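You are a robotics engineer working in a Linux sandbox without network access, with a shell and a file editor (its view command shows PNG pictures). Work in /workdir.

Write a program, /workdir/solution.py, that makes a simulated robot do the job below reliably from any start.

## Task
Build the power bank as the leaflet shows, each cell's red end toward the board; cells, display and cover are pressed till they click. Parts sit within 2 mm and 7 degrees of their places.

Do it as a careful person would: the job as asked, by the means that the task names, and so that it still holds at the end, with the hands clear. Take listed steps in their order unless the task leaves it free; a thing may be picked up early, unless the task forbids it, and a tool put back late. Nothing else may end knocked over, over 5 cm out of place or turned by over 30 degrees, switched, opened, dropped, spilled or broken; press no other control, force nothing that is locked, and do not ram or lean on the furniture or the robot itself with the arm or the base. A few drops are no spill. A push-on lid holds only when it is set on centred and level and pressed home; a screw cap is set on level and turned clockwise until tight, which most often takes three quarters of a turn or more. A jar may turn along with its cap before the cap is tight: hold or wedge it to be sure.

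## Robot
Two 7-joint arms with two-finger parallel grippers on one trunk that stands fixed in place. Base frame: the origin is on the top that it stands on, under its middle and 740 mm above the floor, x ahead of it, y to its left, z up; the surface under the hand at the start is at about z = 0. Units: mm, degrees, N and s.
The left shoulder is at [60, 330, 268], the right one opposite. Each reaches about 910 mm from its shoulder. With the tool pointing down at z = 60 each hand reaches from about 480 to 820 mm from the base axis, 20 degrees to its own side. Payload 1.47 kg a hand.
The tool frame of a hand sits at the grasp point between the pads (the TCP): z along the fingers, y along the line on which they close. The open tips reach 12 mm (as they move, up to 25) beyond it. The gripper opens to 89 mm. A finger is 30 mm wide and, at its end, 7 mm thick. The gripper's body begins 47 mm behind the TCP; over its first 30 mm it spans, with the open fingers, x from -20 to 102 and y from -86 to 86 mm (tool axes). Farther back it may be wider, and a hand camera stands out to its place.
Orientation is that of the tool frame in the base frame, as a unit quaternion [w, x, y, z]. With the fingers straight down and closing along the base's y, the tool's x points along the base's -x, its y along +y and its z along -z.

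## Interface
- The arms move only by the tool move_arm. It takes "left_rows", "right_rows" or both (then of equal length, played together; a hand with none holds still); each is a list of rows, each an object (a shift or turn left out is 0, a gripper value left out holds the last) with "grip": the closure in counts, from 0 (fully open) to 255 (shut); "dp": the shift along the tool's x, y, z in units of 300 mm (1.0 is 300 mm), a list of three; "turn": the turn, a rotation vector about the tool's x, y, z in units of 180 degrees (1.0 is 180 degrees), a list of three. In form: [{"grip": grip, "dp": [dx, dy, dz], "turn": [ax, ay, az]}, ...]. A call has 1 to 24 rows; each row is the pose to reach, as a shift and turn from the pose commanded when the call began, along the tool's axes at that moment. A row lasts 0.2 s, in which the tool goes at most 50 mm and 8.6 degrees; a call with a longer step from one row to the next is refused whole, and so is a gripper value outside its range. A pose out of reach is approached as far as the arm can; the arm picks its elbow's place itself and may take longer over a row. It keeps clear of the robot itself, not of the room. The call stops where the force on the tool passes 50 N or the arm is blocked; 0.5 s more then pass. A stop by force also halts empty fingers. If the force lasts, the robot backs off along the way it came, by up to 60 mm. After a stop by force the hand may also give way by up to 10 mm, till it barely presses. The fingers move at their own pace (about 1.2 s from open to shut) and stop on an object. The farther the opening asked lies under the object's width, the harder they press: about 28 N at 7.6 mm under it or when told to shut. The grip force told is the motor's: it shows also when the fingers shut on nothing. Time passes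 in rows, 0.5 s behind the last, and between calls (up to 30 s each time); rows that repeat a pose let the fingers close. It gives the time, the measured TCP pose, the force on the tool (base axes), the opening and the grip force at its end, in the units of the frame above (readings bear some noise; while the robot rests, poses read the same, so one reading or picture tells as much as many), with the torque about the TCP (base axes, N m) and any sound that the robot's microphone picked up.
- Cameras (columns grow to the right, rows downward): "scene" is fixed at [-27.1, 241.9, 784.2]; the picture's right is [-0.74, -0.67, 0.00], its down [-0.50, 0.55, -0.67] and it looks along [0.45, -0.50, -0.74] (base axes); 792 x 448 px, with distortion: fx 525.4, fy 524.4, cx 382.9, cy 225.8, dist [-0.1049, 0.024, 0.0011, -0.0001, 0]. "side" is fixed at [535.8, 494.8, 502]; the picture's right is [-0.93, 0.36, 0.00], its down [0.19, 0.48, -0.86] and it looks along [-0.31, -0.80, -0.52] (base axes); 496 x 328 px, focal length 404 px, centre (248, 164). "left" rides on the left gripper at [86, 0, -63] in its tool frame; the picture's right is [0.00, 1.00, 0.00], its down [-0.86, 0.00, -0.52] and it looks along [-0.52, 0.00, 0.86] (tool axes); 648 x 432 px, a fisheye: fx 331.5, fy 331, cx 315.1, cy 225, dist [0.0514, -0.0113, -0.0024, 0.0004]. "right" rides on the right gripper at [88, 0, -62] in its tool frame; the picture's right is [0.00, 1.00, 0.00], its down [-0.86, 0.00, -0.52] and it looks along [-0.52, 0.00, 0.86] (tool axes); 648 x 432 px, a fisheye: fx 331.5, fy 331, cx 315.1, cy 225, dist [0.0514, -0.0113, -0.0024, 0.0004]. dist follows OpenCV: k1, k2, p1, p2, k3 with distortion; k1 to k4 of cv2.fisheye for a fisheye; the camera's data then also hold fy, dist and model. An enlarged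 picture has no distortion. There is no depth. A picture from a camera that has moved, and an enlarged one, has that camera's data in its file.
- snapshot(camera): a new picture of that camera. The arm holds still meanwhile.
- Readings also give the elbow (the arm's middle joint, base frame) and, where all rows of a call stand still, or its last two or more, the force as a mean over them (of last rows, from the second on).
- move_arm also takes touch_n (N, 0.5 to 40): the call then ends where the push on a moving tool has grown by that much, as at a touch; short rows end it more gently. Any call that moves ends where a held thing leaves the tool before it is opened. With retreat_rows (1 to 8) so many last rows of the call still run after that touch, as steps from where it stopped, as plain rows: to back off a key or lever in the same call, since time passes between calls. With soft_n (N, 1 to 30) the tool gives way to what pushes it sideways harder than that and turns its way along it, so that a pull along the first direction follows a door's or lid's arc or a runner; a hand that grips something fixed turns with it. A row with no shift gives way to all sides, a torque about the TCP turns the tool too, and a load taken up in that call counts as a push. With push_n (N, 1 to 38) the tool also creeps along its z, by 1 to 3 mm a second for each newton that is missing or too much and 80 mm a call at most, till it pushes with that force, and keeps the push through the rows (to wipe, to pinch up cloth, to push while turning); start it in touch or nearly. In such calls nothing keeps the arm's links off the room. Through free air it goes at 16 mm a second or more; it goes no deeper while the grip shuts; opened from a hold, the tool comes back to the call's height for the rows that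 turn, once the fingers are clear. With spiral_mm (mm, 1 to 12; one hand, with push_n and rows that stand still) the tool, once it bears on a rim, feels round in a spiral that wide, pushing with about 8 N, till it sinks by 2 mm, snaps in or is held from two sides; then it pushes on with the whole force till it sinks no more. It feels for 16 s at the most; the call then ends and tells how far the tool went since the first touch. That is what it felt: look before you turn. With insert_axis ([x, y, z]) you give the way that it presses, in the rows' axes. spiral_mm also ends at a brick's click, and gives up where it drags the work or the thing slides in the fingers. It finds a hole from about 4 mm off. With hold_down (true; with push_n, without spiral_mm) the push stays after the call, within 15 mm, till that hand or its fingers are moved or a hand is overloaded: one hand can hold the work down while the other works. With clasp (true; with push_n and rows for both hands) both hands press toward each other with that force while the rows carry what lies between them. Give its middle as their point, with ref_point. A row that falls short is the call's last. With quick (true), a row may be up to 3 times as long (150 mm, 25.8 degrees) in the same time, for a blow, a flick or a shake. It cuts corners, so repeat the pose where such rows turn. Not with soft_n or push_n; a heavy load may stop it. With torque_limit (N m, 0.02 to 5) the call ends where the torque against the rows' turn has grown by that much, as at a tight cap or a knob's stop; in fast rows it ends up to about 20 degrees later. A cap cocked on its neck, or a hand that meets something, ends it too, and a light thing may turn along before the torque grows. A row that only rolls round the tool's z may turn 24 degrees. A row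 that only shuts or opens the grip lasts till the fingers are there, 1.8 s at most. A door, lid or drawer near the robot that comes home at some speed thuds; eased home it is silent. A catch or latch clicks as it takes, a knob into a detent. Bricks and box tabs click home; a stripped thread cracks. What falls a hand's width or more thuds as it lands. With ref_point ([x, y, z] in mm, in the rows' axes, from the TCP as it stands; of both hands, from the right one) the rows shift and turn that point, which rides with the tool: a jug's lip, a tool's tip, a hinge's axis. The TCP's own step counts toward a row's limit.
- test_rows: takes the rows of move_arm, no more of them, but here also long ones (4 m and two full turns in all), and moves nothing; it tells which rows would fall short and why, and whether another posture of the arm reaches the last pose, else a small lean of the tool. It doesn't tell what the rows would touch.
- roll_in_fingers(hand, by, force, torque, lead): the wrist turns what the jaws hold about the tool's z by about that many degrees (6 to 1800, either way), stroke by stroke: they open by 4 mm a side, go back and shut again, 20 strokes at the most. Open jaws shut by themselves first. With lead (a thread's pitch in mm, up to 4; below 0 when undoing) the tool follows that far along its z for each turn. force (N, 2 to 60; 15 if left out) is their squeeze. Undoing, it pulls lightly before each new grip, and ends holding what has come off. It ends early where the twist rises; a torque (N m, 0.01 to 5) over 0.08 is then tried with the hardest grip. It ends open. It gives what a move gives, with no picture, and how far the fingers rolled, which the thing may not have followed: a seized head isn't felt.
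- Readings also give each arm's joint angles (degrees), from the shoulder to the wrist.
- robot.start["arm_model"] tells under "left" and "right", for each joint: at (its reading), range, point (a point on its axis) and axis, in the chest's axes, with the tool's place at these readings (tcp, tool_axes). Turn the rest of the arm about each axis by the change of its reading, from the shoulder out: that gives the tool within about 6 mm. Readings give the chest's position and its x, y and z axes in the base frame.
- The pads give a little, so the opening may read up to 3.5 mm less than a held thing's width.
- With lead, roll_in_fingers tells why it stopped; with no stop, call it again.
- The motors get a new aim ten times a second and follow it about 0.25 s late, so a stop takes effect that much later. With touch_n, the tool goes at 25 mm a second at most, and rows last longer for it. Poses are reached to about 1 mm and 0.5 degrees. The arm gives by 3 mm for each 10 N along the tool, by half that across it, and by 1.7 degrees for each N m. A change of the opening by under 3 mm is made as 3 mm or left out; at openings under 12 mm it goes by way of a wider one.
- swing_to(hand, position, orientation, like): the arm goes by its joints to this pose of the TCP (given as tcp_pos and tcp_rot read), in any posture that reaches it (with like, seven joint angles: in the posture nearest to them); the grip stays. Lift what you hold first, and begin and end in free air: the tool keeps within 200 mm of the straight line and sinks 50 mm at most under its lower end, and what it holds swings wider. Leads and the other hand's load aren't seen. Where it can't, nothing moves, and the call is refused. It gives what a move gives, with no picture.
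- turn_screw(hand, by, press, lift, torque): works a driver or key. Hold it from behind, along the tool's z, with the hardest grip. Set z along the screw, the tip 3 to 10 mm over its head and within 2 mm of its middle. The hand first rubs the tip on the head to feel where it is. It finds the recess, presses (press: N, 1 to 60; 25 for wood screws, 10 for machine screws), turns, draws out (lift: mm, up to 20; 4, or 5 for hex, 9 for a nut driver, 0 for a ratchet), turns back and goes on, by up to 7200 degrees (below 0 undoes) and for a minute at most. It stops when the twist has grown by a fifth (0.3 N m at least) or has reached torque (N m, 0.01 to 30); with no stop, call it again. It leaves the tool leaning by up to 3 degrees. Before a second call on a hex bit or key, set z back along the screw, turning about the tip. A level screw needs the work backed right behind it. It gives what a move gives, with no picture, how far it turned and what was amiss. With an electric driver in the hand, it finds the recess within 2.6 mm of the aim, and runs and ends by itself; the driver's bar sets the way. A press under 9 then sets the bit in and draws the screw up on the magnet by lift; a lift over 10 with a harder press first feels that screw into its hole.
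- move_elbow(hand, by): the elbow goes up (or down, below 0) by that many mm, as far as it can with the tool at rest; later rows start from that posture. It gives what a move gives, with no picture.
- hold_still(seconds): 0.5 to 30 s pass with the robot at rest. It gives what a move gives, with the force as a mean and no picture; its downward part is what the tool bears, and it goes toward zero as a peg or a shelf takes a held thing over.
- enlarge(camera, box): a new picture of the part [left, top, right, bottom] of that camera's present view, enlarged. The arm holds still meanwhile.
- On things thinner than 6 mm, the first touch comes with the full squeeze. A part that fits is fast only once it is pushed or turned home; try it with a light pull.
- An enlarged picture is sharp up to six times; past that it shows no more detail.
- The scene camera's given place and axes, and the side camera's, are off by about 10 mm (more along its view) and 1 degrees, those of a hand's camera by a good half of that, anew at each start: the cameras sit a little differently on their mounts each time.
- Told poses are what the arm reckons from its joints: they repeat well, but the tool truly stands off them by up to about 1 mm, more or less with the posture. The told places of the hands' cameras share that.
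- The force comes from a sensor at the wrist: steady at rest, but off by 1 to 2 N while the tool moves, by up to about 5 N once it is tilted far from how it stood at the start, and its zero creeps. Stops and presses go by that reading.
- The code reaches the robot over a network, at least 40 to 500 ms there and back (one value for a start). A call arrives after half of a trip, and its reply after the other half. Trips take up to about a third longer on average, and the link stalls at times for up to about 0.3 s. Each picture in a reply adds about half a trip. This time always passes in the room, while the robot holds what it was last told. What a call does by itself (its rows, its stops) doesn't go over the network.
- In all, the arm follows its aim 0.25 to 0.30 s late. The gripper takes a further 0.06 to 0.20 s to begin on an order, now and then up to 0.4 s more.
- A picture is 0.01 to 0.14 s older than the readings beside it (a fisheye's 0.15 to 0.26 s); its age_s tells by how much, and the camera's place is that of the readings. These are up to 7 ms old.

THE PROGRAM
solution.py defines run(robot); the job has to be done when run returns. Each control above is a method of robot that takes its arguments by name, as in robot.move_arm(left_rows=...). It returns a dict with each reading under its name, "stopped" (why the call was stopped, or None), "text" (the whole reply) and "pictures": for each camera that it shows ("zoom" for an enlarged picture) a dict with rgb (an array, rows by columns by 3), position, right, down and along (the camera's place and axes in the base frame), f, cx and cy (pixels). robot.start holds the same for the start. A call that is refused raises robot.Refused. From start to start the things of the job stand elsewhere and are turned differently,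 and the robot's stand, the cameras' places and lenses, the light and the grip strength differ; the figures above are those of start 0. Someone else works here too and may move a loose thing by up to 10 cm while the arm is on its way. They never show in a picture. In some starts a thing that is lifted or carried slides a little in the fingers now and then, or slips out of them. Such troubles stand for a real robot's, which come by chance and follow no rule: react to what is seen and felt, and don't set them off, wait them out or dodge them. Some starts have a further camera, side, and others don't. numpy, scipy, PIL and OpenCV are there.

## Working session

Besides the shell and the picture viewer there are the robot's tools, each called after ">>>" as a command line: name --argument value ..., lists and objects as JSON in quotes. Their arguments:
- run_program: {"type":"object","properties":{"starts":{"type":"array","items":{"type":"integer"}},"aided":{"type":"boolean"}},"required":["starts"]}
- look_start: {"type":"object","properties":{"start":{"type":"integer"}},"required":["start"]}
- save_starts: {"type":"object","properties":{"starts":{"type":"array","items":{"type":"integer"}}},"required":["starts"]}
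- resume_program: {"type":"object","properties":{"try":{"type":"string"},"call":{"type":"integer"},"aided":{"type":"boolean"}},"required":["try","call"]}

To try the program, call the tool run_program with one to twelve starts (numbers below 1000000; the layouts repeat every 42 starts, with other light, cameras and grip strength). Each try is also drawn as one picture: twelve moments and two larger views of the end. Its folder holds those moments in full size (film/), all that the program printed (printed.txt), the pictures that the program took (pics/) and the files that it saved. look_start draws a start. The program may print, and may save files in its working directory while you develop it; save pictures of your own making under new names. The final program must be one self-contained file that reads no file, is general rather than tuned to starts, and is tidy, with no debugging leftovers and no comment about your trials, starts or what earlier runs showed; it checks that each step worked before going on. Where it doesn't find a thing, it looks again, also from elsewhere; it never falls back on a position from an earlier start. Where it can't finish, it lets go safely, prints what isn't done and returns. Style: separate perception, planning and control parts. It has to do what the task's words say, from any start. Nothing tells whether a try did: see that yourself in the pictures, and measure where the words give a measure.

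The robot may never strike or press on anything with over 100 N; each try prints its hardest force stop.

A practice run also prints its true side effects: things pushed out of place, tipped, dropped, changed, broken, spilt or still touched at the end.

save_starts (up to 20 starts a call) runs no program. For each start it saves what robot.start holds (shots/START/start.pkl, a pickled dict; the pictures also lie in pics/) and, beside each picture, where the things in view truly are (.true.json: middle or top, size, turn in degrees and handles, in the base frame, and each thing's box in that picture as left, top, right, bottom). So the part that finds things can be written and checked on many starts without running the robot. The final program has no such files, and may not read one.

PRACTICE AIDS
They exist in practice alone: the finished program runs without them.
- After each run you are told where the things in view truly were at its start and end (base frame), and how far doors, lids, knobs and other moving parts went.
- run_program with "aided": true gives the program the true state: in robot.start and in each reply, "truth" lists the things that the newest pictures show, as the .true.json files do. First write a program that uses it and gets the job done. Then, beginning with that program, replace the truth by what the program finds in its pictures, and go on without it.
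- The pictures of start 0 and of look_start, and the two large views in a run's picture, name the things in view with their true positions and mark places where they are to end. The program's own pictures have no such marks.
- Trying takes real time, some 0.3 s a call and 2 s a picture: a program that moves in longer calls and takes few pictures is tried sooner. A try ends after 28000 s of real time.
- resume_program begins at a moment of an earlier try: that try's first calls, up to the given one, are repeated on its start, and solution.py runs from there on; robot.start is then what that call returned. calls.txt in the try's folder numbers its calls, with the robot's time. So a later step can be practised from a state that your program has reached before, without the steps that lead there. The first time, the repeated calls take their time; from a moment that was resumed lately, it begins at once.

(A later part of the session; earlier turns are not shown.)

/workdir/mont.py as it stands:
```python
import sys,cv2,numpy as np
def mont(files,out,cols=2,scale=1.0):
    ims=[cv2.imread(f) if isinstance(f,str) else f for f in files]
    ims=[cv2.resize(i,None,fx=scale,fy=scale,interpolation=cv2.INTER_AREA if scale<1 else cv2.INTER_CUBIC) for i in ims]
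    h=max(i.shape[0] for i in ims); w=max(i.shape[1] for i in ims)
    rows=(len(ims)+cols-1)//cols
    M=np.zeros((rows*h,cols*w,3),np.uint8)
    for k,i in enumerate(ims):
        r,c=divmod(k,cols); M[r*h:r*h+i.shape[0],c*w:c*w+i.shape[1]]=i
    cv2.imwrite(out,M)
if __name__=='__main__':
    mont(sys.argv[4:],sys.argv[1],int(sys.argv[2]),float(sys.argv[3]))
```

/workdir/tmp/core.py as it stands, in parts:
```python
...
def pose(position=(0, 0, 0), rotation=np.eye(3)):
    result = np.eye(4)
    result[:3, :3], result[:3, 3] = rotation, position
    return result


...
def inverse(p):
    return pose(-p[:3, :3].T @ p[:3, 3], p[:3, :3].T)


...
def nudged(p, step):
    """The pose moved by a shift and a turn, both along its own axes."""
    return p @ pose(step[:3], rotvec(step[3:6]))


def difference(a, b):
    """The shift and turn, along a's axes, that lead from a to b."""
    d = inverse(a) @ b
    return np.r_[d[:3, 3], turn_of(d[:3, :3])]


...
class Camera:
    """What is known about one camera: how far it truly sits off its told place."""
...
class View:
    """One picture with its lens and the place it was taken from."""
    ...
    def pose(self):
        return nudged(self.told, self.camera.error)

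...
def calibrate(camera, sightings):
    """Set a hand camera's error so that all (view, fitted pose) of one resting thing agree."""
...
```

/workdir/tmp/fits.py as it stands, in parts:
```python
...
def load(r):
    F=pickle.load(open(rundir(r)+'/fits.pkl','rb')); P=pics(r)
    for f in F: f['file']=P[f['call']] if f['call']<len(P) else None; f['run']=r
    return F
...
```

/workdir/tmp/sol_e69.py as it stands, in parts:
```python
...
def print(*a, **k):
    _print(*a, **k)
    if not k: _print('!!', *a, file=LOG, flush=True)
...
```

View /workdir/runs/049_start85/film.png

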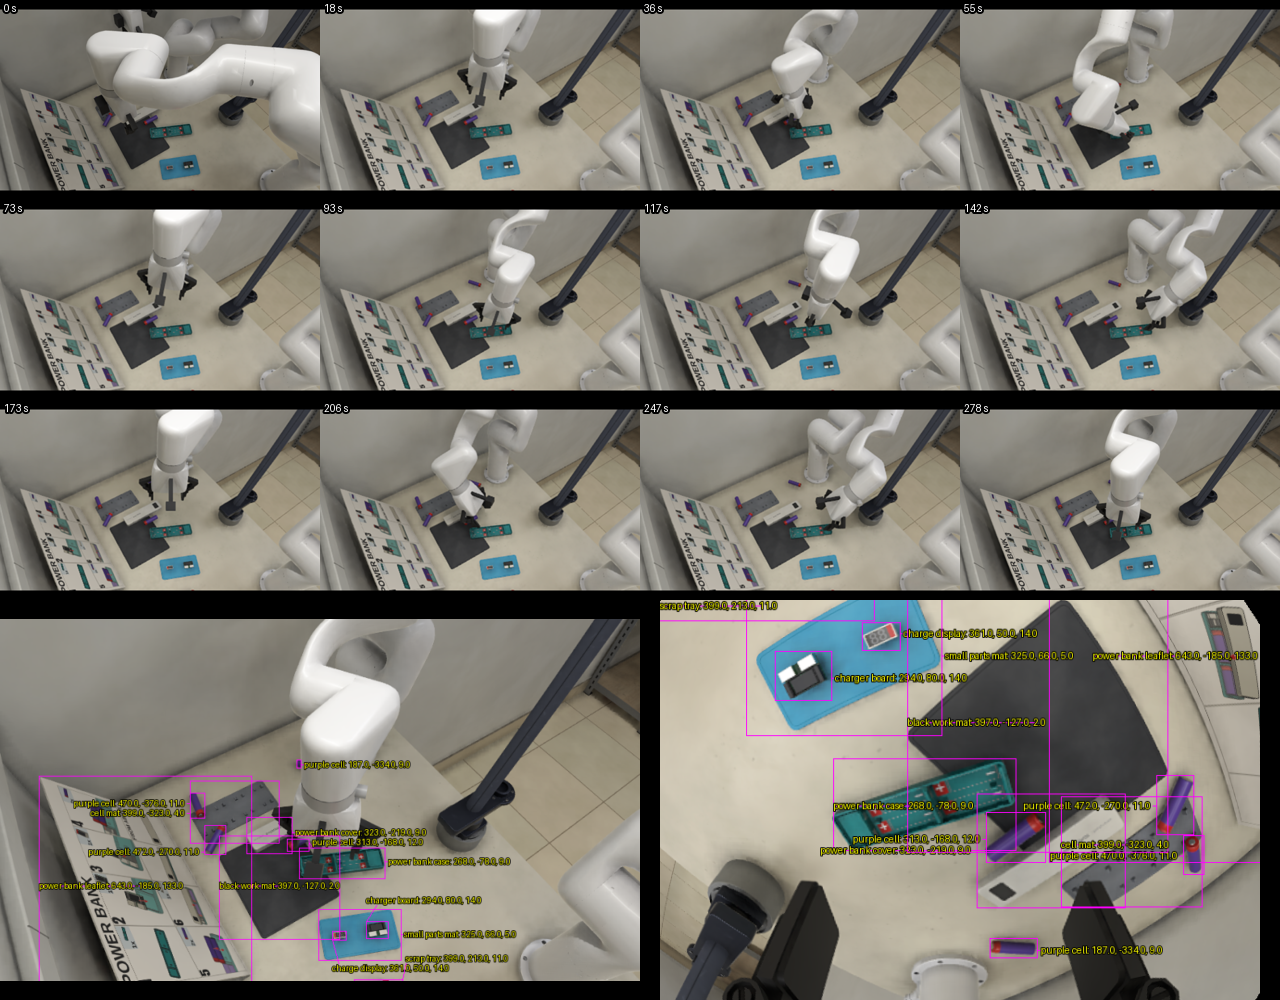

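```bash
cd /workdir && cat src/d_fit.py
```

```text
# ======================================================================== perception

class Camera:
    """What is known about one camera: how far it truly sits off its told place."""

    def __init__(self):
        self.error, self.calibrated = np.zeros(6), False


class View:
    """One picture with its lens and the place it was taken from."""

    def __init__(self, picture, camera):
        self.rgb = np.asarray(picture['rgb'])
        self.camera = camera
        axes = np.stack([picture[name] for name in ('right', 'down', 'along')], axis=1)
        self.told = pose(picture['position'], Rotation.from_matrix(axes).as_matrix())
        self.focal = np.array([picture['f'], picture.get('fy', picture['f'])], float)
        self.centre = np.array([picture['cx'], picture['cy']], float)
        self.model, self.dist = picture.get('model'), picture.get('dist')
        self.size = np.array(self.rgb.shape[1::-1])
        self.blockers = []
        self._smooth = {}

    @property
    def pose(self):
        return nudged(self.told, self.camera.error)

    def project(self, points, camera_pose=None):
        """Pixels of points; those behind the camera land far outside the picture."""
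        local = apply(inverse(self.pose if camera_pose is None else camera_pose), points)
        radius = np.maximum(np.hypot(local[..., 0], local[..., 1]), 1e-9)
        theta = np.arctan2(radius, local[..., 2])
        if self.model == 'fisheye':
            bent = theta * (1 + sum(k * theta ** (2 * i + 2) for i, k in enumerate(self.dist)))
            bent = np.where(theta < 1.4, bent, 9.0)
        else:
            bent = np.tan(np.minimum(theta, 1.4))
            if self.model == 'radial':
                bent = np.where(bent < 1.2, bent * (1 + self.dist[0] * bent ** 2 + self.dist[1] * bent ** 4), 9.0)
        return local[..., :2] * (bent / radius)[..., None] * self.focal + self.centre

    def inside(self, pixels, margin=0):
        return np.all((pixels >= margin) & (pixels <= self.size - 1 - margin), axis=-1)

    def pixels_per_mm(self, point):
        return self.focal[0] / np.linalg.norm(np.asarray(point) - self.told[:3, 3])

    def smooth(self, sigma):
        sigma = round(float(sigma), 1)
        if sigma not in self._smooth:
            self._smooth[sigma] = cv2.GaussianBlur(self.rgb.astype(np.float32), (0, 0), sigma)
        return self._smooth[sigma]

    def sample(self, pixels, sigma=0.6):
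        """Red, green, blue and tealness at pixels."""
        flat = np.clip(pixels, -9, 3000).astype(np.float32).reshape(len(pixels), -1, 2)
        r, g, b = cv2.split(cv2.remap(self.smooth(sigma), flat[..., 0], flat[..., 1], cv2.INTER_LINEAR,
                                      borderMode=cv2.BORDER_REPLICATE))
        return np.stack([r, g, b, 100 * (g - r) / (g + r + 20)], axis=-1).reshape(*pixels.shape[:-1], 4)

    def hidden(self, points, boxes=()):
        """Which points lie behind the fingers or behind one of the (frame, low, high) boxes."""
        result = np.zeros(points.shape[:-1], bool)
        eye = self.pose[:3, 3]
        for frame, low, high in [*self.blockers, *boxes]:
            to_box = inverse(frame)
            start, way = apply(to_box, eye), (points - eye) @ to_box[:3, :3].T
            way = np.where(np.abs(way) < 1e-9, 1e-9, way)
            a, b = (np.asarray(low) - start) / way, (np.asarray(high) - start) / way
            enter, leave = np.minimum(a, b).max(axis=-1), np.maximum(a, b).min(axis=-1)
            result |= (enter < leave) & (enter < 1) & (leave > 0)
        return result


def visible_edges(view, shape, place):
    """The edges of a shape that a view can show, their pixels and the outward normals there."""
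    edges = shape.edges(apply(inverse(place), view.pose[:3, 3]))
    points = apply(place, edges.points)
    keep = view.inside(view.project(points), 5) & ~view.hidden(points, [(place, *b) for b in shape.walls])
    edges = edges[keep]
    pixels, ahead, outside = (view.project(apply(place, edges.points + step))
                              for step in (0, 0.2 * edges.along, 0.2 * edges.out))
    normals = unit(ahead - pixels)[:, ::-1] * (1, -1)
    normals *= np.sign(np.sum(normals * (outside - pixels), axis=1))[:, None]
    return edges, pixels, normals


@dataclass
class Matches:
    """Model points paired with the picture's edges; 'asked' counts the unpaired ones too."""
    view: View
    points: np.ndarray
    pixels: np.ndarray
    normals: np.ndarray
    weights: np.ndarray
    asked: int

    def gaps(self, place, camera_pose=None):
        seen = self.view.project(apply(place, self.points), camera_pose)
        return np.sum((seen - self.pixels) * self.normals, axis=1)


def contrast(steps, colours):
    """How well steps of colour, from the outer side of edges to the inner side, suit their mixes."""
    return np.where(colours.any(axis=-1), np.sum(steps * colours, axis=-1),
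                    0.5 * np.linalg.norm(steps[..., :3], axis=-1))


def match_edges(view, shape, place, reach):
    """Seek each visible edge across its length, up to 'reach' mm from where it is expected."""
    edges, pixels, normals = visible_edges(view, shape, place)
    if not len(edges):
        return Matches(view, edges.points, pixels, normals, np.zeros(0), 0)
    span = max(2.5, reach * view.pixels_per_mm(place[:3, 3]))
    offsets = np.arange(-np.ceil(span) - 3, np.ceil(span) + 3.1, 0.5)
    tangents = normals[:, ::-1] * (1, -1)
    strips = (pixels[:, None, None] + offsets[None, :, None, None] * normals[:, None, None]
              + np.array([-1.5, 0, 1.5])[None, None, :, None] * tangents[:, None, None])
    slopes = ndimage.gaussian_filter1d(view.sample(strips).mean(axis=2), 1.6, axis=1, order=1, mode='nearest')
    drop = contrast(-5 * slopes, edges.colour[:, None])
    peak = (drop >= np.roll(drop, 1, 1)) & (drop > np.roll(drop, -1, 1)) & (np.abs(offsets) <= span)
    merit = np.where(peak, np.maximum(drop, 0) * np.exp(-(offsets / span) ** 2), 0)
    rows, best = np.arange(len(edges)), np.clip(merit.argmax(axis=1), 1, len(offsets) - 2)
    before, top, after = (drop[rows, best + k] for k in (-1, 0, 1))
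    where = offsets[best] + 0.25 * (before - after) / np.minimum(before - 2 * top + after, -1e-6)
    found = (merit[rows, best] > 0) & (top > 5)
    return Matches(view, edges.points[found], (pixels + where[:, None] * normals)[found],
                   normals[found], np.sqrt(np.minimum(top[found] / 25, 1)), len(edges))


@dataclass
class Fit:
    """A fitted pose. 'count' edge points are in view, the share 'shown' of all; 'quality' is the share that fit."""
    pose: np.ndarray
    quality: float
    count: int
    shown: float = 0.0

    def good(self, quality=0.6, count=40):
        return self.quality >= quality and self.count >= count


def search(view, shape, start, span, turn, step, axis):
    """The pose near 'start' with the best edges: turned about one of its axes, shifted along the others."""
    edges, _, normals = visible_edges(view, shape, start)
    if len(edges) < 12:
        return start
    every = slice(None, None, 1 + len(edges) // 160)
    edges, normals = edges[every], normals[every]
    across = np.delete(np.eye(3), axis, axis=0)
    turn_step = np.degrees(step / np.abs(edges.points @ across.T).max())
    offsets, angles = (np.arange(-int(np.ceil(limit / size)), int(np.ceil(limit / size)) + 1) * size
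                       for limit, size in ((span, step), (turn, turn_step)))
    shifts = np.array(list(itertools.product(offsets, offsets))) @ across
    width = max(1.0, 0.7 * step * view.pixels_per_mm(start[:3, 3]))
    best = (-np.inf, start)
    for angle in angles:
        rotation = rot('xyz'[axis], angle)
        pixels = view.project(apply(start, shifts[:, None] + edges.points @ rotation.T))
        inner, outer = (view.sample(pixels + side * width * normals, 0.6 * width) for side in (-1, 1))
        score = np.maximum(np.tanh(contrast(inner - outer, edges.colour) / 20), -0.3).mean(axis=1)
        score -= 0.03 * (np.sum(shifts ** 2, axis=1) / max(span, step) ** 2 + (angle / max(turn, turn_step)) ** 2)
        if score.max() > best[0]:
            best = (score.max(), start @ pose(shifts[score.argmax()], rotation))
    return best[1]


def edge_system(matches, place, reach, move):
    """Weighted gaps (mm) of matched edges and their slopes; move(step) gives part and camera pose."""
    scale = matches.view.pixels_per_mm(place[:3, 3])
    gaps = matches.gaps(*move(np.zeros(6))) / scale
    slopes = np.stack([(matches.gaps(*move(1e-3 * e)) / scale - gaps) / 1e-3 for e in np.eye(6)], axis=1)
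    weights = matches.weights / np.sqrt(1 + (gaps / max(0.3 * reach, 0.5 / scale)) ** 2)
    weights = weights * np.sqrt(30 / max(len(gaps), 30)) / max(0.06, 0.3 / scale)
    return gaps * weights, slopes * weights[:, None]


def refine(view, shape, start, spread, reaches=(1.6, 1.0, 0.6, 0.4)):
    """Fit a pose to the edges; 'spread' tells how far it may lie from 'start' along and about each axis."""
    place, stiffness = start, 1 / np.asarray(spread, float)
    for reach in reaches:
        matches = match_edges(view, shape, place, reach)
        if len(matches.points) < 10:
            return Fit(place, 0.0, matches.asked)
        for _ in range(3):
            gaps, slopes = edge_system(matches, place, reach, lambda step: (nudged(place, step), None))
            step = np.linalg.lstsq(np.vstack([slopes, np.diag(stiffness)]),
                                   -np.r_[gaps, stiffness * difference(start, place)], rcond=None)[0]
            place = nudged(place, step)
    matches = match_edges(view, shape, place, 1.6 * shape.tolerance)
    tolerance = shape.tolerance * max(3.6, view.pixels_per_mm(place[:3, 3]))
    return Fit(place, np.sum(np.abs(matches.gaps(place)) < tolerance) / max(matches.asked, 1), matches.asked,
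               matches.asked / len(shape.edges(apply(inverse(place), view.pose[:3, 3]))))


def colours_agree(view, shape, place):
    def sample(points):
        points = apply(place, points)
        pixels = view.project(points)
        return view.sample(pixels, 1.0)[view.inside(pixels) & ~view.hidden(points), :3]

    return shape.has_colours(sample, apply(inverse(place), view.pose[:3, 3]))


def locate(view, shape, guess, span, turn, spread, axis=2):
    """Search within 'span' mm and 'turn' degrees of a guess, then fit. With wrong colours no fit is a good one."""
    if view is None:
        return Fit(guess, 0.0, 0)
    start = guess
    if span > 5:
        start = search(view, shape, start, span, turn, 2.0, axis)
        span, turn = 2.0, min(turn, np.degrees(2.0 / max(shape.high[:2])))
    if span:
        start = search(view, shape, start, span, turn, 0.7, axis)
    fit = refine(view, shape, start, spread)
    if fit.quality > 0.4 and not colours_agree(view, shape, fit.pose):
        fit.quality = 0.4
    return fit


def plainest(view, shape, groups):
    """Try groups of searches, the plainest first, until one gives a good fit. A later fit must be clearly better."""
    best = Fit(groups[0][0][0], -1.0, 0)
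    for group in groups:
        for trial in group:
            fit = locate(view, shape, *trial)
            if fit.quality > best.quality + 0.05 and fit.count > best.count / 2:
                best = fit
            if best.good(0.95):
                break
        if best.good(0.75):
            break
    return best


def tilted(shape, place, axis, angle):
    """A pose turned about one of its axes through the middle of the thing."""
    return place @ pose(shape.middle, rot(axis, angle)) @ pose(-shape.middle)


def grounded(view, shape, place, height):
    """A pose shifted along the line of sight until the thing's lowest corner is at a height."""
    ray = place[:3, 3] - view.pose[:3, 3]
    return shifted(place, ray * (height - apply(place, shape.outline())[:, 2].min()) / ray[2])


def fit_propped(view, shape, fit):
    """Tilt a poor fit step by step, in case the thing lies with one side up on another."""
    steps = [(axis, sign * min(18, np.degrees(4.5 / half))) for sign in (1, -1)
             for axis, half, spread in zip('xy', shape.high[1::-1], shape.spread[3:]) if spread > 1]
    spread, best = np.multiply(shape.spread, (1, 1, 1, 3, 3, 1)), fit
    for _ in range(3):
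        trial = plainest(view, shape, [[(grounded(view, shape, tilted(shape, best.pose, *step), 2), 4, 6, spread)
                                        for step in steps]])
        if trial.good(max(0.75, fit.quality + 0.1), fit.count / 2):
            return trial
        if trial.quality < best.quality + 0.03:
            break
        best = trial
    return fit


def fit_lying(view, shape, guess, span, turn):
    """Fit a thing that lies flat and near the guess, or else tilted, farther off, turned round or propped up."""
    flat = guess if tilt_of(guess) < 3 else flat_pose(*guess[:3, 3], yaw_of(guess))
    starts = [(flat, guess, span, turn), (flat, guess, 12, 15)]
    if shape.twin is not None:
        starts.append((flat @ shape.twin, flat @ shape.twin, 8, 12))
    fit = plainest(view, shape, [[(settled, *reach, shape.settled), (free, *reach, shape.spread)]
                                 for settled, free, *reach in starts])
    if isinstance(shape, Case):
        return fit
    if fit.good(0.25) and not fit.good(0.75):
        fit = fit_propped(view, shape, fit)
    if fit.good() and apply(fit.pose, shape.outline())[:, 2].min() < -1:
        fit.pose = grounded(view, shape, fit.pose, 0)
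    return fit


def fit_roughly(view, shape, guess, span, turn):
    """Fit a thing through a camera whose place is not yet well known, least of all along its view."""
    nearer = unit(view.pose[:3, 3] - guess[:3, 3]) if view else np.zeros(3)
    return plainest(view, shape, [[(shifted(guess, depth * nearer), span, turn, (9, 9, 9, 3, 3, 9))]
                                  for depth in (0, 12, -12, 24, -24)])


def fit_held(view, shape, guess, axis):
    """Fit a part that has one of its axes across the fingers: it may have slid along them and turned about that."""
    spread = np.array((3, 1, 2, 1.5, 5, 1.5) if axis else (1, 3, 2, 5, 1.5, 1.5))
    spread[3] = min(spread[3], shape.spread[3])
    turned = [tilted(shape, guess, 'xy'[axis], angle) for angle in (12, -12, 25, -25)]
    return plainest(view, shape, [[(guess, 0, 0, spread), (guess, 2, 3, spread, axis), (guess, 2, 1.5, spread)],
                                  [(start, 5, 7, spread, axis) for start in (guess, *turned)],
                                  [(guess, 10, 20, spread, axis)]])


def calibrate(camera, sightings):
    """Set a hand camera's error so that all (view, fitted pose) of one resting thing agree."""
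    seen = [(view.told, inverse(view.pose) @ place) for view, place in sightings]

    def residuals(x):
        common = nudged(sightings[0][1], x[6:])
        gaps = [difference(common, nudged(told, x[:6]) @ relative) / (0.3, 0.3, 0.3, 0.15, 0.15, 0.08)
                for told, relative in seen]
        return np.r_[np.concatenate(gaps), x[:3] / 6, x[3:6] / 0.8]

    solution = least_squares(residuals, np.r_[camera.error, np.zeros(6)], loss='soft_l1', f_scale=1.5)
    camera.error = solution.x[:6]
    return nudged(sightings[0][1], solution.x[6:]), float(np.sqrt(np.mean(solution.fun[:-6] ** 2)))
```

```bash
cd /workdir && grep -h "^calibrated" runs/049_start85/log.txt; echo; grep -h "^calibrated" runs/03[5-9]*/log.txt runs/04[0169]*/log.txt | awk '{print $NF}' | sort -n | tr '\n' ' '; echo; grep "calibrate case" runs/049_start85/log.txt | cut -c1-100; cat tmp/fits.py
```

```text
calibrated 8 [-0.69, -2.71, 3.2, -0.19, 0.42, -0.22] (268.4 -77.7 2.0 | 0.5 -1.6 -24.0) residual 2.78
calibrated 8 [-0.69, -2.63, 3.17, -0.19, 0.42, -0.25] (268.3 -77.8 2.0 | 0.5 -1.6 -24.0) residual 2.76
calibrated 8 [-0.77, -2.56, 2.92, -0.19, 0.4, -0.2] (268.5 -77.7 2.3 | 0.5 -1.6 -24.1) residual 2.76
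calibrated 8 [-0.77, -2.59, 2.94, -0.18, 0.41, -0.25] (268.4 -77.9 2.2 | 0.5 -1.6 -24.0) residual 2.79
calibrated 8 [-0.8, -2.63, 2.81, -0.18, 0.41, -0.25] (268.5 -77.8 2.4 | 0.5 -1.6 -24.0) residual 2.72

0.37 0.38 0.49 0.50 0.50 0.53 0.57 0.57 0.59 0.59 0.59 0.60 0.62 0.64 0.67 0.67 0.68 0.68 0.68 0.69 0.69 0.71 0.71 0.72 0.73 0.73 0.75 0.76 0.76 0.77 0.78 0.80 0.80 0.80 0.82 0.83 0.83 0.84 0.85 0.87 0.91 0.95 0.95 0.96 0.97 0.98 1.00 1.00 1.02 1.04 1.06 1.06 1.08 1.10 1.18 1.37 1.63 1.68 1.85 1.92 2.26 2.27 2.53 2.60 2.72 2.76 2.76 2.78 2.79 3.07 3.09 
  fit p4 calibrate case span 20 q 0.97 n 739 (269.1 -75.7 4.8 | 0.4 -2.1 -24.2) d [ 0.7  0.8 -2.5  0
  fit p5 calibrate case span 20 q 0.96 n 633 (269.6 -78.4 5.8 | 0.5 -1.7 -24.5) d [ 1.6 -2.2  0.9  0
  fit p6 calibrate case span 20 q 0.96 n 698 (266.2 -76.0 5.2 | 0.9 -1.8 -24.2) d [-4.1  0.7 -0.5  0
  fit p7 calibrate case span 20 q 0.97 n 624 (267.6 -76.9 6.4 | 1.2 -1.3 -24.3) d [ 1.7 -0.3  1.2  0
  fit p8 calibrate case span 20 q 0.97 n 739 (268.7 -80.6 5.2 | 0.2 -1.3 -24.2) d [ 2.5 -2.9 -1.2 -1
  fit p9 calibrate case span 20 q 0.97 n 739 (270.6 -78.0 5.4 | 0.0 -1.8 -24.2) d [ 0.7  3.2  0.2 -0
  fit p10 calibrate case span 20 q 0.82 n 513 (269.8 -78.0 3.8 | 2.6 -1.6 -24.7) d [-0.8 -0.4 -1.6  
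  fit p11 calibrate case span 20 q 0.88 n 645 (268.7 -77.1 5.4 | 0.3 -1.7 -24.5) d [-1.3  0.5  1.6 -
  fit p14 calibrate case span 20 q 0.97 n 739 (268.9 -76.0 4.9 | 0.3 -2.1 -24.2) d [ 0.7  0.8 -2.3  
  fit p15 calibrate case span 20 q 0.96 n 633 (269.6 -78.6 5.6 | 0.5 -1.7 -24.5) d [ 1.6 -2.1  0.7  
  fit p16 calibrate case span 20 q 0.96 n 698 (266.3 -76.4 5.1 | 0.9 -1.8 -24.2) d [-3.9  0.6 -0.4  
  fit p17 calibrate case span 20 q 0.97 n 624 (267.5 -76.9 6.5 | 1.2 -1.3 -24.4) d [ 1.4  0.   1.3  
  fit p18 calibrate case span 20 q 0.97 n 739 (268.2 -80.6 5.2 | 0.2 -1.3 -24.2) d [ 2.1 -3.  -1.3 -
  fit p19 calibrate case span 20 q 0.97 n 739 (270.6 -78.2 5.5 | 0.0 -1.7 -24.2) d [ 1.2  3.2  0.3 -
  fit p20 calibrate case span 20 q 0.83 n 516 (269.8 -78.0 4.0 | 2.6 -1.6 -24.7) d [-0.9 -0.2 -1.5  
  fit p21 calibrate case span 20 q 0.88 n 645 (268.7 -76.9 5.3 | 0.3 -1.7 -24.5) d [-1.4  0.6  1.4 -
  fit p24 calibrate case span 20 q 0.97 n 739 (268.9 -75.8 4.8 | 0.3 -2.1 -24.2) d [ 0.5  0.9 -2.5  
  fit p25 calibrate case span 20 q 0.97 n 633 (269.6 -78.6 5.8 | 0.5 -1.7 -24.5) d [ 1.8 -2.2  0.9  
  fit p26 calibrate case span 20 q 0.96 n 698 (266.5 -76.3 5.2 | 0.8 -1.8 -24.2) d [-3.8  0.8 -0.4  
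  fit p27 calibrate case span 20 q 0.97 n 624 (267.8 -77.2 6.2 | 1.2 -1.3 -24.3) d [ 1.5 -0.2  0.9  
  fit p28 calibrate case span 20 q 0.97 n 739 (268.4 -80.3 5.3 | 0.2 -1.3 -24.2) d [ 1.8 -2.6 -0.9 -
  fit p29 calibrate case span 20 q 0.97 n 739 (270.6 -77.9 5.5 | 0.0 -1.8 -24.2) d [ 1.1  3.   0.1 -
  fit p30 calibrate case span 20 q 0.84 n 516 (269.6 -78.0 3.9 | 2.6 -1.6 -24.7) d [-1.  -0.4 -1.6  
  fit p31 calibrate case span 20 q 0.87 n 645 (269.0 -76.8 5.5 | 0.2 -1.7 -24.5) d [-1.   0.9  1.6 -
  fit p34 calibrate case span 20 q 0.97 n 739 (268.9 -76.0 5.0 | 0.3 -2.1 -24.2) d [ 0.5  0.9 -2.   
  fit p35 calibrate case span 20 q 0.97 n 633 (269.6 -78.6 5.6 | 0.4 -1.7 -24.5) d [ 1.8 -2.1  0.6  
  fit p36 calibrate case span 20 q 0.97 n 698 (266.3 -76.3 5.2 | 0.8 -1.8 -24.2) d [-4.   0.8 -0.3  
  fit p37 calibrate case span 20 q 0.97 n 624 (267.6 -77.2 6.1 | 1.2 -1.3 -24.3) d [ 1.6 -0.3  0.8  
  fit p38 calibrate case span 20 q 0.97 n 739 (268.6 -80.6 5.1 | 0.2 -1.3 -24.2) d [ 2.3 -2.6 -1.  -
  fit p39 calibrate case span 20 q 0.97 n 739 (270.5 -78.0 5.4 | 0.0 -1.8 -24.2) d [ 0.6  3.1  0.3 -
  fit p40 calibrate case span 20 q 0.82 n 516 (269.8 -78.1 4.0 | 2.7 -1.6 -24.6) d [-0.6 -0.3 -1.4  
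  fit p41 calibrate case span 20 q 0.87 n 645 (268.9 -77.1 5.3 | 0.3 -1.7 -24.5) d [-1.2  0.5  1.4 -
  fit p44 calibrate case span 20 q 0.97 n 739 (269.0 -75.9 4.8 | 0.3 -2.1 -24.2) d [ 0.4  0.6 -2.6  
  fit p45 calibrate case span 20 q 0.97 n 633 (269.5 -78.6 5.8 | 0.5 -1.7 -24.5) d [ 1.6 -2.3  0.9  
  fit p46 calibrate case span 20 q 0.96 n 698 (266.3 -76.5 5.4 | 0.8 -1.8 -24.2) d [-3.8  0.6 -0.2  
  fit p47 calibrate case span 20 q 0.97 n 624 (267.5 -77.0 6.3 | 1.2 -1.3 -24.3) d [ 1.3 -0.   0.8  
  fit p48 calibrate case span 20 q 0.97 n 739 (268.6 -80.3 5.3 | 0.2 -1.3 -24.2) d [ 2.4 -2.5 -1.  -
  fit p49 calibrate case span 20 q 0.97 n 739 (270.7 -78.0 5.1 | 0.0 -1.8 -24.2) d [ 1.   2.9 -0.2 -
  fit p50 calibrate case span 20 q 0.81 n 513 (269.8 -78.1 3.8 | 2.6 -1.6 -24.6) d [-0.9 -0.4 -1.3  
  fit p51 calibrate case span 20 q 0.92 n 645 (269.2 -77.1 5.2 | 0.3 -1.7 -24.5) d [-0.9  0.8  1.4 -
import sys; sys.path.insert(0,'.'); sys.path.insert(0,'tmp')
from full import *
import pickle,glob,os
from mont import mont
np.set_printoptions(precision=2,suppress=True,linewidth=200)
SHP={s.name:s for s in (CASE,BOARD,DISPLAY,CELL,COVER)}
def rundir(r): return glob.glob('runs/%s*'%r)[0] if not os.path.isdir(r) else r
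def pics(r): return [f for f in sorted(glob.glob(rundir(r)+'/pics/*.png'),key=lambda f:int(os.path.basename(f).split('_')[0])) if not os.path.basename(f).startswith('000')]
def load(r):
    F=pickle.load(open(rundir(r)+'/fits.pkl','rb')); P=pics(r)
    for f in F: f['file']=P[f['call']] if f['call']<len(P) else None; f['run']=r
    return F
def shape_of(f): return (*Board.fallen,*Display.fallen)[f.get('variant2',f.get('variant'))] if f.get('variant',4)<4 or f.get('variant2',6)<6 else Case([(SHP[n],p) for n,p in f.get('content',())]) if f['shape']=='case' else SHP[f['shape']]
def view(f):
    cam=Camera(); cam.error=f['error']; v=View(dict(f['meta'],rgb=cv2.imread(f['file'])[...,::-1]),cam); v.blockers=list(f['blockers']); return v
def draw(v,sh,pl,size=480,gamma=0.7,crop=1.2):
    im=(255*(v.rgb[...,::-1]/255.)**gamma).astype(np.uint8).copy()
    u=np.clip(v.project(apply(pl,sh.outline())),0,v.size); c=(u.min(0)+u.max(0))/2; h=max((u.max(0)-u.min(0)).max()/2*crop,20)
    if not crop: c=v.size/2; h=v.size.max()/2
    k=size/(2*h); M=np.array([[k,0,size/2-k*c[0]],[0,k,size/2-k*c[1]]]); im=cv2.warpAffine(im,M,(size,size),flags=cv2.INTER_CUBIC)
    e,px,n=visible_edges(v,sh,pl); m=match_edges(v,sh,pl,1.6*sh.tolerance); tol=sh.tolerance*max(3.6,v.pixels_per_mm(pl[:3,3])); ok={tuple(p) for p in m.points[np.abs(m.gaps(pl))<tol]} if len(m.points) else set()
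    for p,q in zip(px,e.points): cv2.circle(im,tuple(np.round((p*k+M[:,2])*16).astype(int).tolist()),14,(0,255,0) if tuple(q) in ok else (0,255,255),-1,cv2.LINE_AA,4)
    return im
def label(im,t): cv2.putText(im,t,(4,16),0,0.5,(255,255,255),3); cv2.putText(im,t,(4,16),0,0.5,(0,0,0),1); return im
if __name__=='__main__':
    ims=[]; crop=1.2
    for a in sys.argv[1:]:
        if a=='full': crop=0; continue
        if '_' in a: F=load(a); continue
        fs=[f for f in F if f['call']==int(a)]
        if not fs: ims.append(label(cv2.resize(cv2.imread(pics(F[0]['run'])[int(a)]),(480,320)),'p'+a)); continue
        f=max(fs,key=lambda f:f['q']); ims.append(label(draw(view(f),shape_of(f),f['pose'],crop=crop),'%s p%s %s q%.2f n%d'%(f['run'],a,f['shape'],f['q'],f['n'])))
    mont(ims,'tmp/a.png',3,1)
```

```bash
cd /workdir && cat > tmp/cal1.py <<'E'
import sys; sys.path.insert(0,'tmp')
from fits import *
def mkview(f):
    v=View.__new__(View); v.camera=Camera(); m=f['meta']; axes=np.stack([m[n] for n in ('right','down','along')],1); v.told=pose(m['position'],Rotation.from_matrix(axes).as_matrix()); return v
def sightings(r):
    F=[f for f in pickle.load(open(r+'/fits.pkl','rb')) if f['who']=='calibrate']
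    calls=sorted({f['call'] for f in F}); first=[calls[0]]
    for c in calls[1:]:
        if c==first[-1]+1: first.append(c)
        else: break
    out=[]
    for c in first:
        f=max((f for f in F if f['call']==c),key=lambda f:f['q'])
        if f['q']>=0.8: out.append((mkview(f),f['pose'],f))
    return out
def per_view(S):
    cam=Camera(); p,res=calibrate(cam,[(v,pl) for v,pl,f in S])
    G=np.array([difference(p,nudged(v.told,cam.error)@inverse(v.told)@pl) for v,pl,f in S])
    return cam.error,res,G
if __name__=='__main__':
  for r in sorted(glob.glob('runs/03[5-9]*')+glob.glob('runs/04[0169]*')):
    try: S=sightings(r)
    except Exception as e: continue
    e,res,G=per_view(S)
    if res>1.3:
        n=np.sqrt(np.mean((G/(0.3,0.3,0.3,0.15,0.15,0.08))**2,1)); w=n.argmax()
        S2=[s for i,s in enumerate(S) if i!=w]; e2,res2,_=per_view(S2)
        print(r[5:],'res %.2f'%res,n.round(1),'worst p%d q%.2f'%(S[w][2]['call'],S[w][2]['q']),G[w],'-> %.2f'%res2,'de',e2-e)
E
OMP_NUM_THREADS=1 timeout 500 python3 tmp/cal1.py; python3 tmp/fits.py 049_start85 10 11 9
```

```text
035_start19 res 1.37 [0.5 2.  2.  1.5 0.3 1.4 1.2 0.9] worst p6 q0.97 [-1.25 -0.5  -0.02  0.1   0.24  0.1 ] -> 1.21 de [ 0.01 -0.16  0.29 -0.04  0.01  0.02]
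035_start24 res 1.92 [4.9 0.3 1.1 0.5 0.3 0.4 2.  0.6] worst p4 q0.82 [ 0.06  0.03 -0.45 -0.49 -1.58  0.33] -> 0.85 de [ 0.02  0.27 -0.03  0.08 -0.01  0.15]
036_start6 res 3.07 [0.5 0.8 1.3 0.6 7.3 0.7] worst p9 q0.83 [ 1.4  -0.45 -2.43 -2.2  -0.15  0.27] -> 0.50 de [-0.19 -0.24  1.89 -0.06  0.04 -0.07]
038_start49 res 1.68 [3.9 0.7 1.6 0.4 0.1 1.  0.8] worst p4 q0.82 [-0.17 -0.01 -0.41 -0.44 -1.31  0.16] -> 0.77 de [ 0.08  0.3   0.08  0.09 -0.02  0.24]
041_start64 res 1.85 [0.5 5.  0.3 0.7 0.6 0.4 0.6 0.9] worst p5 q0.88 [ 1.   -0.71 -1.85 -1.3  -0.43  0.26] -> 0.49 de [-0.06 -0.23  0.5  -0.05  0.01  0.04]
046_start68 res 1.63 [0.4 0.5 0.4 0.3 0.4 3.9 1.5] worst p10 q0.84 [ 1.05  0.79 -1.82 -0.2  -0.65 -0.31] -> 0.60 de [ 0.12  0.19  0.28  0.04 -0.03 -0.13]
049_start85 res 2.78 [0.6 0.7 0.7 1.7 0.9 0.6 7.5 0.6] worst p10 q0.82 [ 1.63  1.44 -1.96  2.31 -0.07 -0.17] -> 0.82 de [ 0.16 -0.2   0.51 -0.03 -0.03  0.06]
049_start86 res 2.27 [1.4 0.6 0.7 1.  0.4 5.6 0.6] worst p10 q0.84 [-1.58 -0.66 -3.32 -0.1   0.73 -0.27] -> 0.68 de [ 0.13 -0.31  0.78 -0.07 -0.01 -0.19]
```

View /workdir/tmp/a.png

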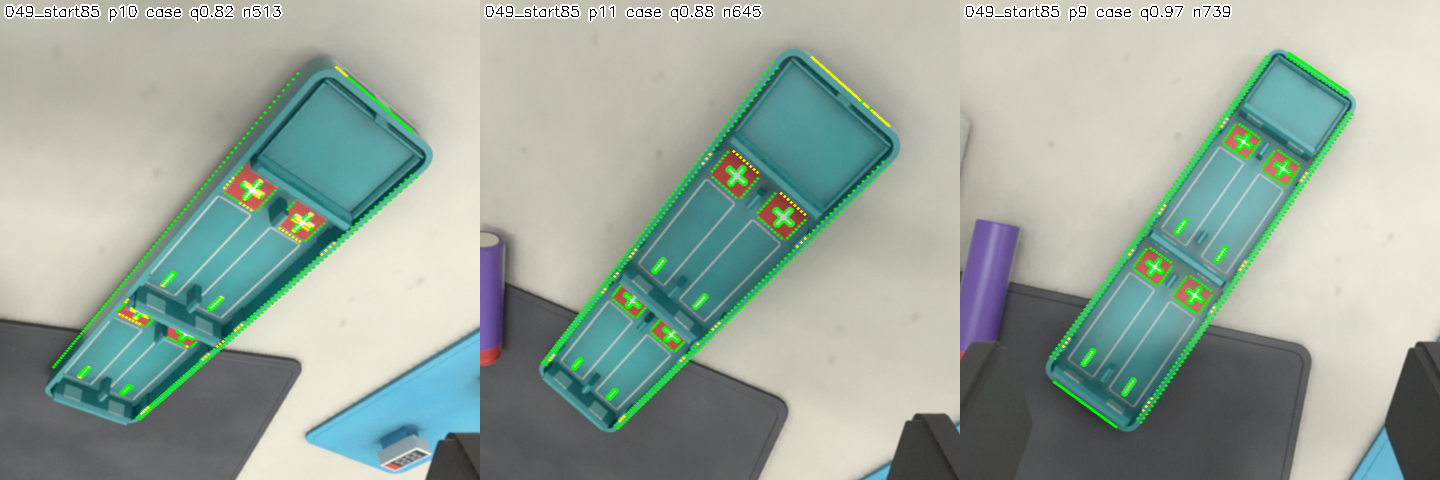

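```bash
cd /workdir && grep -n "^!!\|^calibrated\|rests_on\|^< plan\|^> shift\|^> press\|^> fetch\|^> place" runs/049_start84/log.txt | cut -c1-170 | head -120
```

```text
50:calibrated 8 [-0.72, 5.01, -0.82, -0.12, -0.09, 0.2] (273.7 -187.5 3.1 | -0.0 -0.1 33.4) residual 0.59
101:> fetch board
103:< plan 1.9s cost 12 open 47.0 swing False (331.5 69.6 41.4 | -180.0 -20.0 105.6)
111:< plan 0.2s cost 12 open 47.0 swing False (332.3 73.0 40.4 | -178.4 -16.6 104.9)
117:> place board
162:rests_on board [  1.8   0.3   6.6   5.3 -12.3  -0.1] False
163:!! board: the board lies askew
176:rests_on board [  2.5  -0.1   3.2   0.9 -17.4   0.1] False
177:> fetch board
179:< plan 0.7s None
180:> shift board(215.3 -225.3 11.2 | -0.7 -19.3 33.8)
182:< plan 1.2s cost 47 open 47.0 swing True (209.8 -228.6 41.6 | 179.3 20.7 33.3)
192:< plan 0.3s cost 12 open 47.0 swing False (213.2 -227.1 39.5 | 180.0 20.0 32.3)
226:< plan 0.4s cost 12 open 47.0 swing False (238.3 -111.0 30.4 | -179.7 20.0 33.8)
233:< plan 0.2s cost 12 open 47.0 swing False (237.5 -111.6 30.3 | -179.9 17.0 33.7)
239:> place board
282:rests_on board [ 1.7 -0.2  0.5  0.  -0.  -0.1] False
283:!! board: the board lies askew
293:rests_on board [ 0.6 -0.4  0.6  0.1  0.3 -0.4] True
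294:> press_home board(214.2 -227.4 8.7 | -0.7 -1.5 33.2)
296:> fetch display
298:< plan 0.4s cost 12 open 35.0 swing False (403.6 85.3 42.1 | 180.0 -20.0 105.6)
305:< plan 0.3s cost 18 open 35.0 swing False (404.6 85.8 42.0 | 180.0 -30.0 105.7)
311:> place display
341:rests_on display [-0.4 -0.   2.3 -0.   0.   0.1] True
343:rests_on display [-0.4 -0.   2.3 -0.   0.   0.1] True
344:> press_home display(219.0 -224.5 14.9 | -1.1 -2.3 33.7)
351:> fetch cell
353:< plan 0.3s cost 15 open 29.4 swing False (208.3 -349.5 32.8 | -180.0 20.0 13.6)
361:< plan 0.2s cost 15 open 29.4 swing False (208.0 -350.0 32.1 | -180.0 20.0 13.5)
367:> place cell
403:rests_on cell [ 0.8 -0.1  7.3  0.  -1.   0. ] True
405:rests_on cell [ 0.8 -0.1  7.3  0.  -1.   0. ] True
406:> press_home cell(263.6 -207.3 21.9 | -1.4 -2.9 34.1)
415:> fetch cell
417:< plan 2.2s cost 8 open 29.4 swing False (503.3 -304.0 28.8 | -172.0 -0.0 -93.7)
424:< plan 0.2s cost 8 open 29.4 swing False (503.1 -304.1 29.3 | -172.0 -0.0 -93.7)
427:!! cell: the fingers met something on the way to the cell
436:> fetch cell
438:< plan 1.8s cost 11 open 29.4 swing False (502.6 -311.9 29.1 | -172.0 -0.0 -93.7)
444:< plan 0.2s cost 11 open 29.4 swing False (502.5 -312.0 29.3 | -172.0 -0.0 -93.7)
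447:!! cell: the fingers met something on the way to the cell
460:> fetch cell
462:< plan 1.6s cost 11 open 29.4 swing False (503.5 -295.8 29.0 | -172.0 -0.0 -93.8)
469:< plan 0.2s cost 11 open 29.4 swing False (503.5 -295.9 29.1 | -172.0 -0.0 -93.7)
472:!! cell: the fingers met something on the way to the cell
481:> fetch cell
483:< plan 2.3s cost 11 open 29.4 swing False (502.8 -311.7 29.5 | 172.0 0.0 86.3)
492:< plan 0.2s cost 8 open 29.4 swing False (503.4 -304.1 29.2 | 172.0 0.0 86.3)
495:!! cell: the fingers met something on the way to the cell
508:> fetch cell
510:< plan 0.7s cost 11 open 29.4 swing True (502.8 -312.2 29.4 | 172.0 -0.0 86.2)
520:< plan 0.3s cost 11 open 29.4 swing False (502.9 -312.2 29.2 | 172.0 -0.0 86.3)
523:!! cell: the fingers met something on the way to the cell
531:> fetch cell
533:< plan 1.3s cost 14 open 29.4 swing False (503.4 -304.8 31.1 | 171.9 -9.9 87.7)
540:< plan 0.5s cost 14 open 29.4 swing False (502.9 -305.2 31.5 | 171.9 -10.7 87.8)
546:> place cell
591:rests_on cell [-2.3 -0.1 12.  -0.  -0.  -1. ] False
592:!! cell: the cell lies askew
607:rests_on cell [-1.4  0.7  9.7  0.  -2.5 -1.5] True
608:> press_home cell(249.5 -189.6 22.7 | -1.3 -4.7 32.9)
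624:!! cell: the cell did not click
634:rests_on cell [ 0.6  0.8  3.1 -0.  -9.  -1.7] False
635:> fetch cell
637:< plan 0.1s None
638:> shift cell(252.0 -187.5 16.4 | -1.2 -11.1 32.6)
640:< plan 1.1s cost 54 open 76.0 swing False (238.6 -172.6 32.9 | -162.6 -49.9 -71.0)
649:< plan 0.7s cost 53 open 76.0 swing False (239.7 -174.7 35.1 | -167.0 -50.5 -67.3)
654:!! cell: the fingers shut at 56 mm, not on the cell
670:rests_on cell [-0.2 -0.1  4.9 -0.7 -6.4 -0.2] True
671:> press_home cell(250.4 -194.3 18.6 | -2.4 -8.3 40.5)
682:!! cell: the cell did not click
692:rests_on cell [-0.1  0.1  4.7 -0.6 -7.8 -1.2] False
693:> fetch cell
695:< plan 0.1s None
696:> shift cell(251.5 -193.7 18.2 | -2.2 -9.8 39.6)
698:< plan 1.4s cost 32 open 29.4 swing False (256.9 -180.2 43.1 | 163.0 -0.2 36.7)
708:< plan 0.4s cost 29 open 29.4 swing False (251.2 -185.1 42.3 | 163.0 -0.4 37.0)
734:< plan 4.0s cost 3 open 29.4 swing True (241.4 -104.2 39.8 | -179.8 -9.1 69.2)
745:< plan 0.5s cost 3 open 29.4 swing False (241.1 -104.9 40.2 | -179.8 -10.2 69.1)
748:!! cell: the fingers met something on the way to the cell
757:> fetch cell
759:< plan 5.7s cost 6 open 29.4 swing False (238.5 -111.0 40.1 | -179.9 0.7 69.4)
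766:< plan 0.7s cost 6 open 29.4 swing False (238.6 -111.5 40.0 | -179.8 0.6 69.2)
769:!! cell: the fingers met something on the way to the cell
778:> fetch cell
780:< plan 6.7s cost 6 open 29.4 swing True (238.6 -111.3 39.8 | 179.8 -0.9 -111.0)
792:< plan 1.3s cost 6 open 29.4 swing False (238.2 -112.0 40.6 | 179.8 -2.5 -110.8)
795:!! cell: the fingers met something on the way to the cell
806:> fetch cell
808:< plan 7.6s cost 9 open 29.4 swing False (240.8 -104.3 39.7 | 179.7 1.7 -111.6)
815:< plan 1.6s cost 9 open 29.4 swing False (241.0 -104.4 41.3 | 179.8 -2.4 -110.8)
818:!! cell: the fingers met something on the way to the cell
827:> fetch cell
829:< plan 10.6s cost 9 open 29.4 swing False (240.4 -104.3 39.7 | -179.8 0.5 68.7)
837:< plan 0.5s cost 9 open 29.4 swing False (241.5 -103.8 41.2 | -179.8 0.6 69.2)
840:!! cell: the fingers met something on the way to the cell
849:> fetch cell
851:< plan 10.2s cost 9 open 29.4 swing False (235.6 -119.0 38.0 | -179.9 1.6 69.4)
859:< plan 0.5s cost 9 open 29.4 swing False (235.7 -118.9 38.7 | -179.8 0.6 69.2)
862:!! cell: the fingers met something on the way to the cell
864:!! Not built in: cell, cell, cell, cover
```

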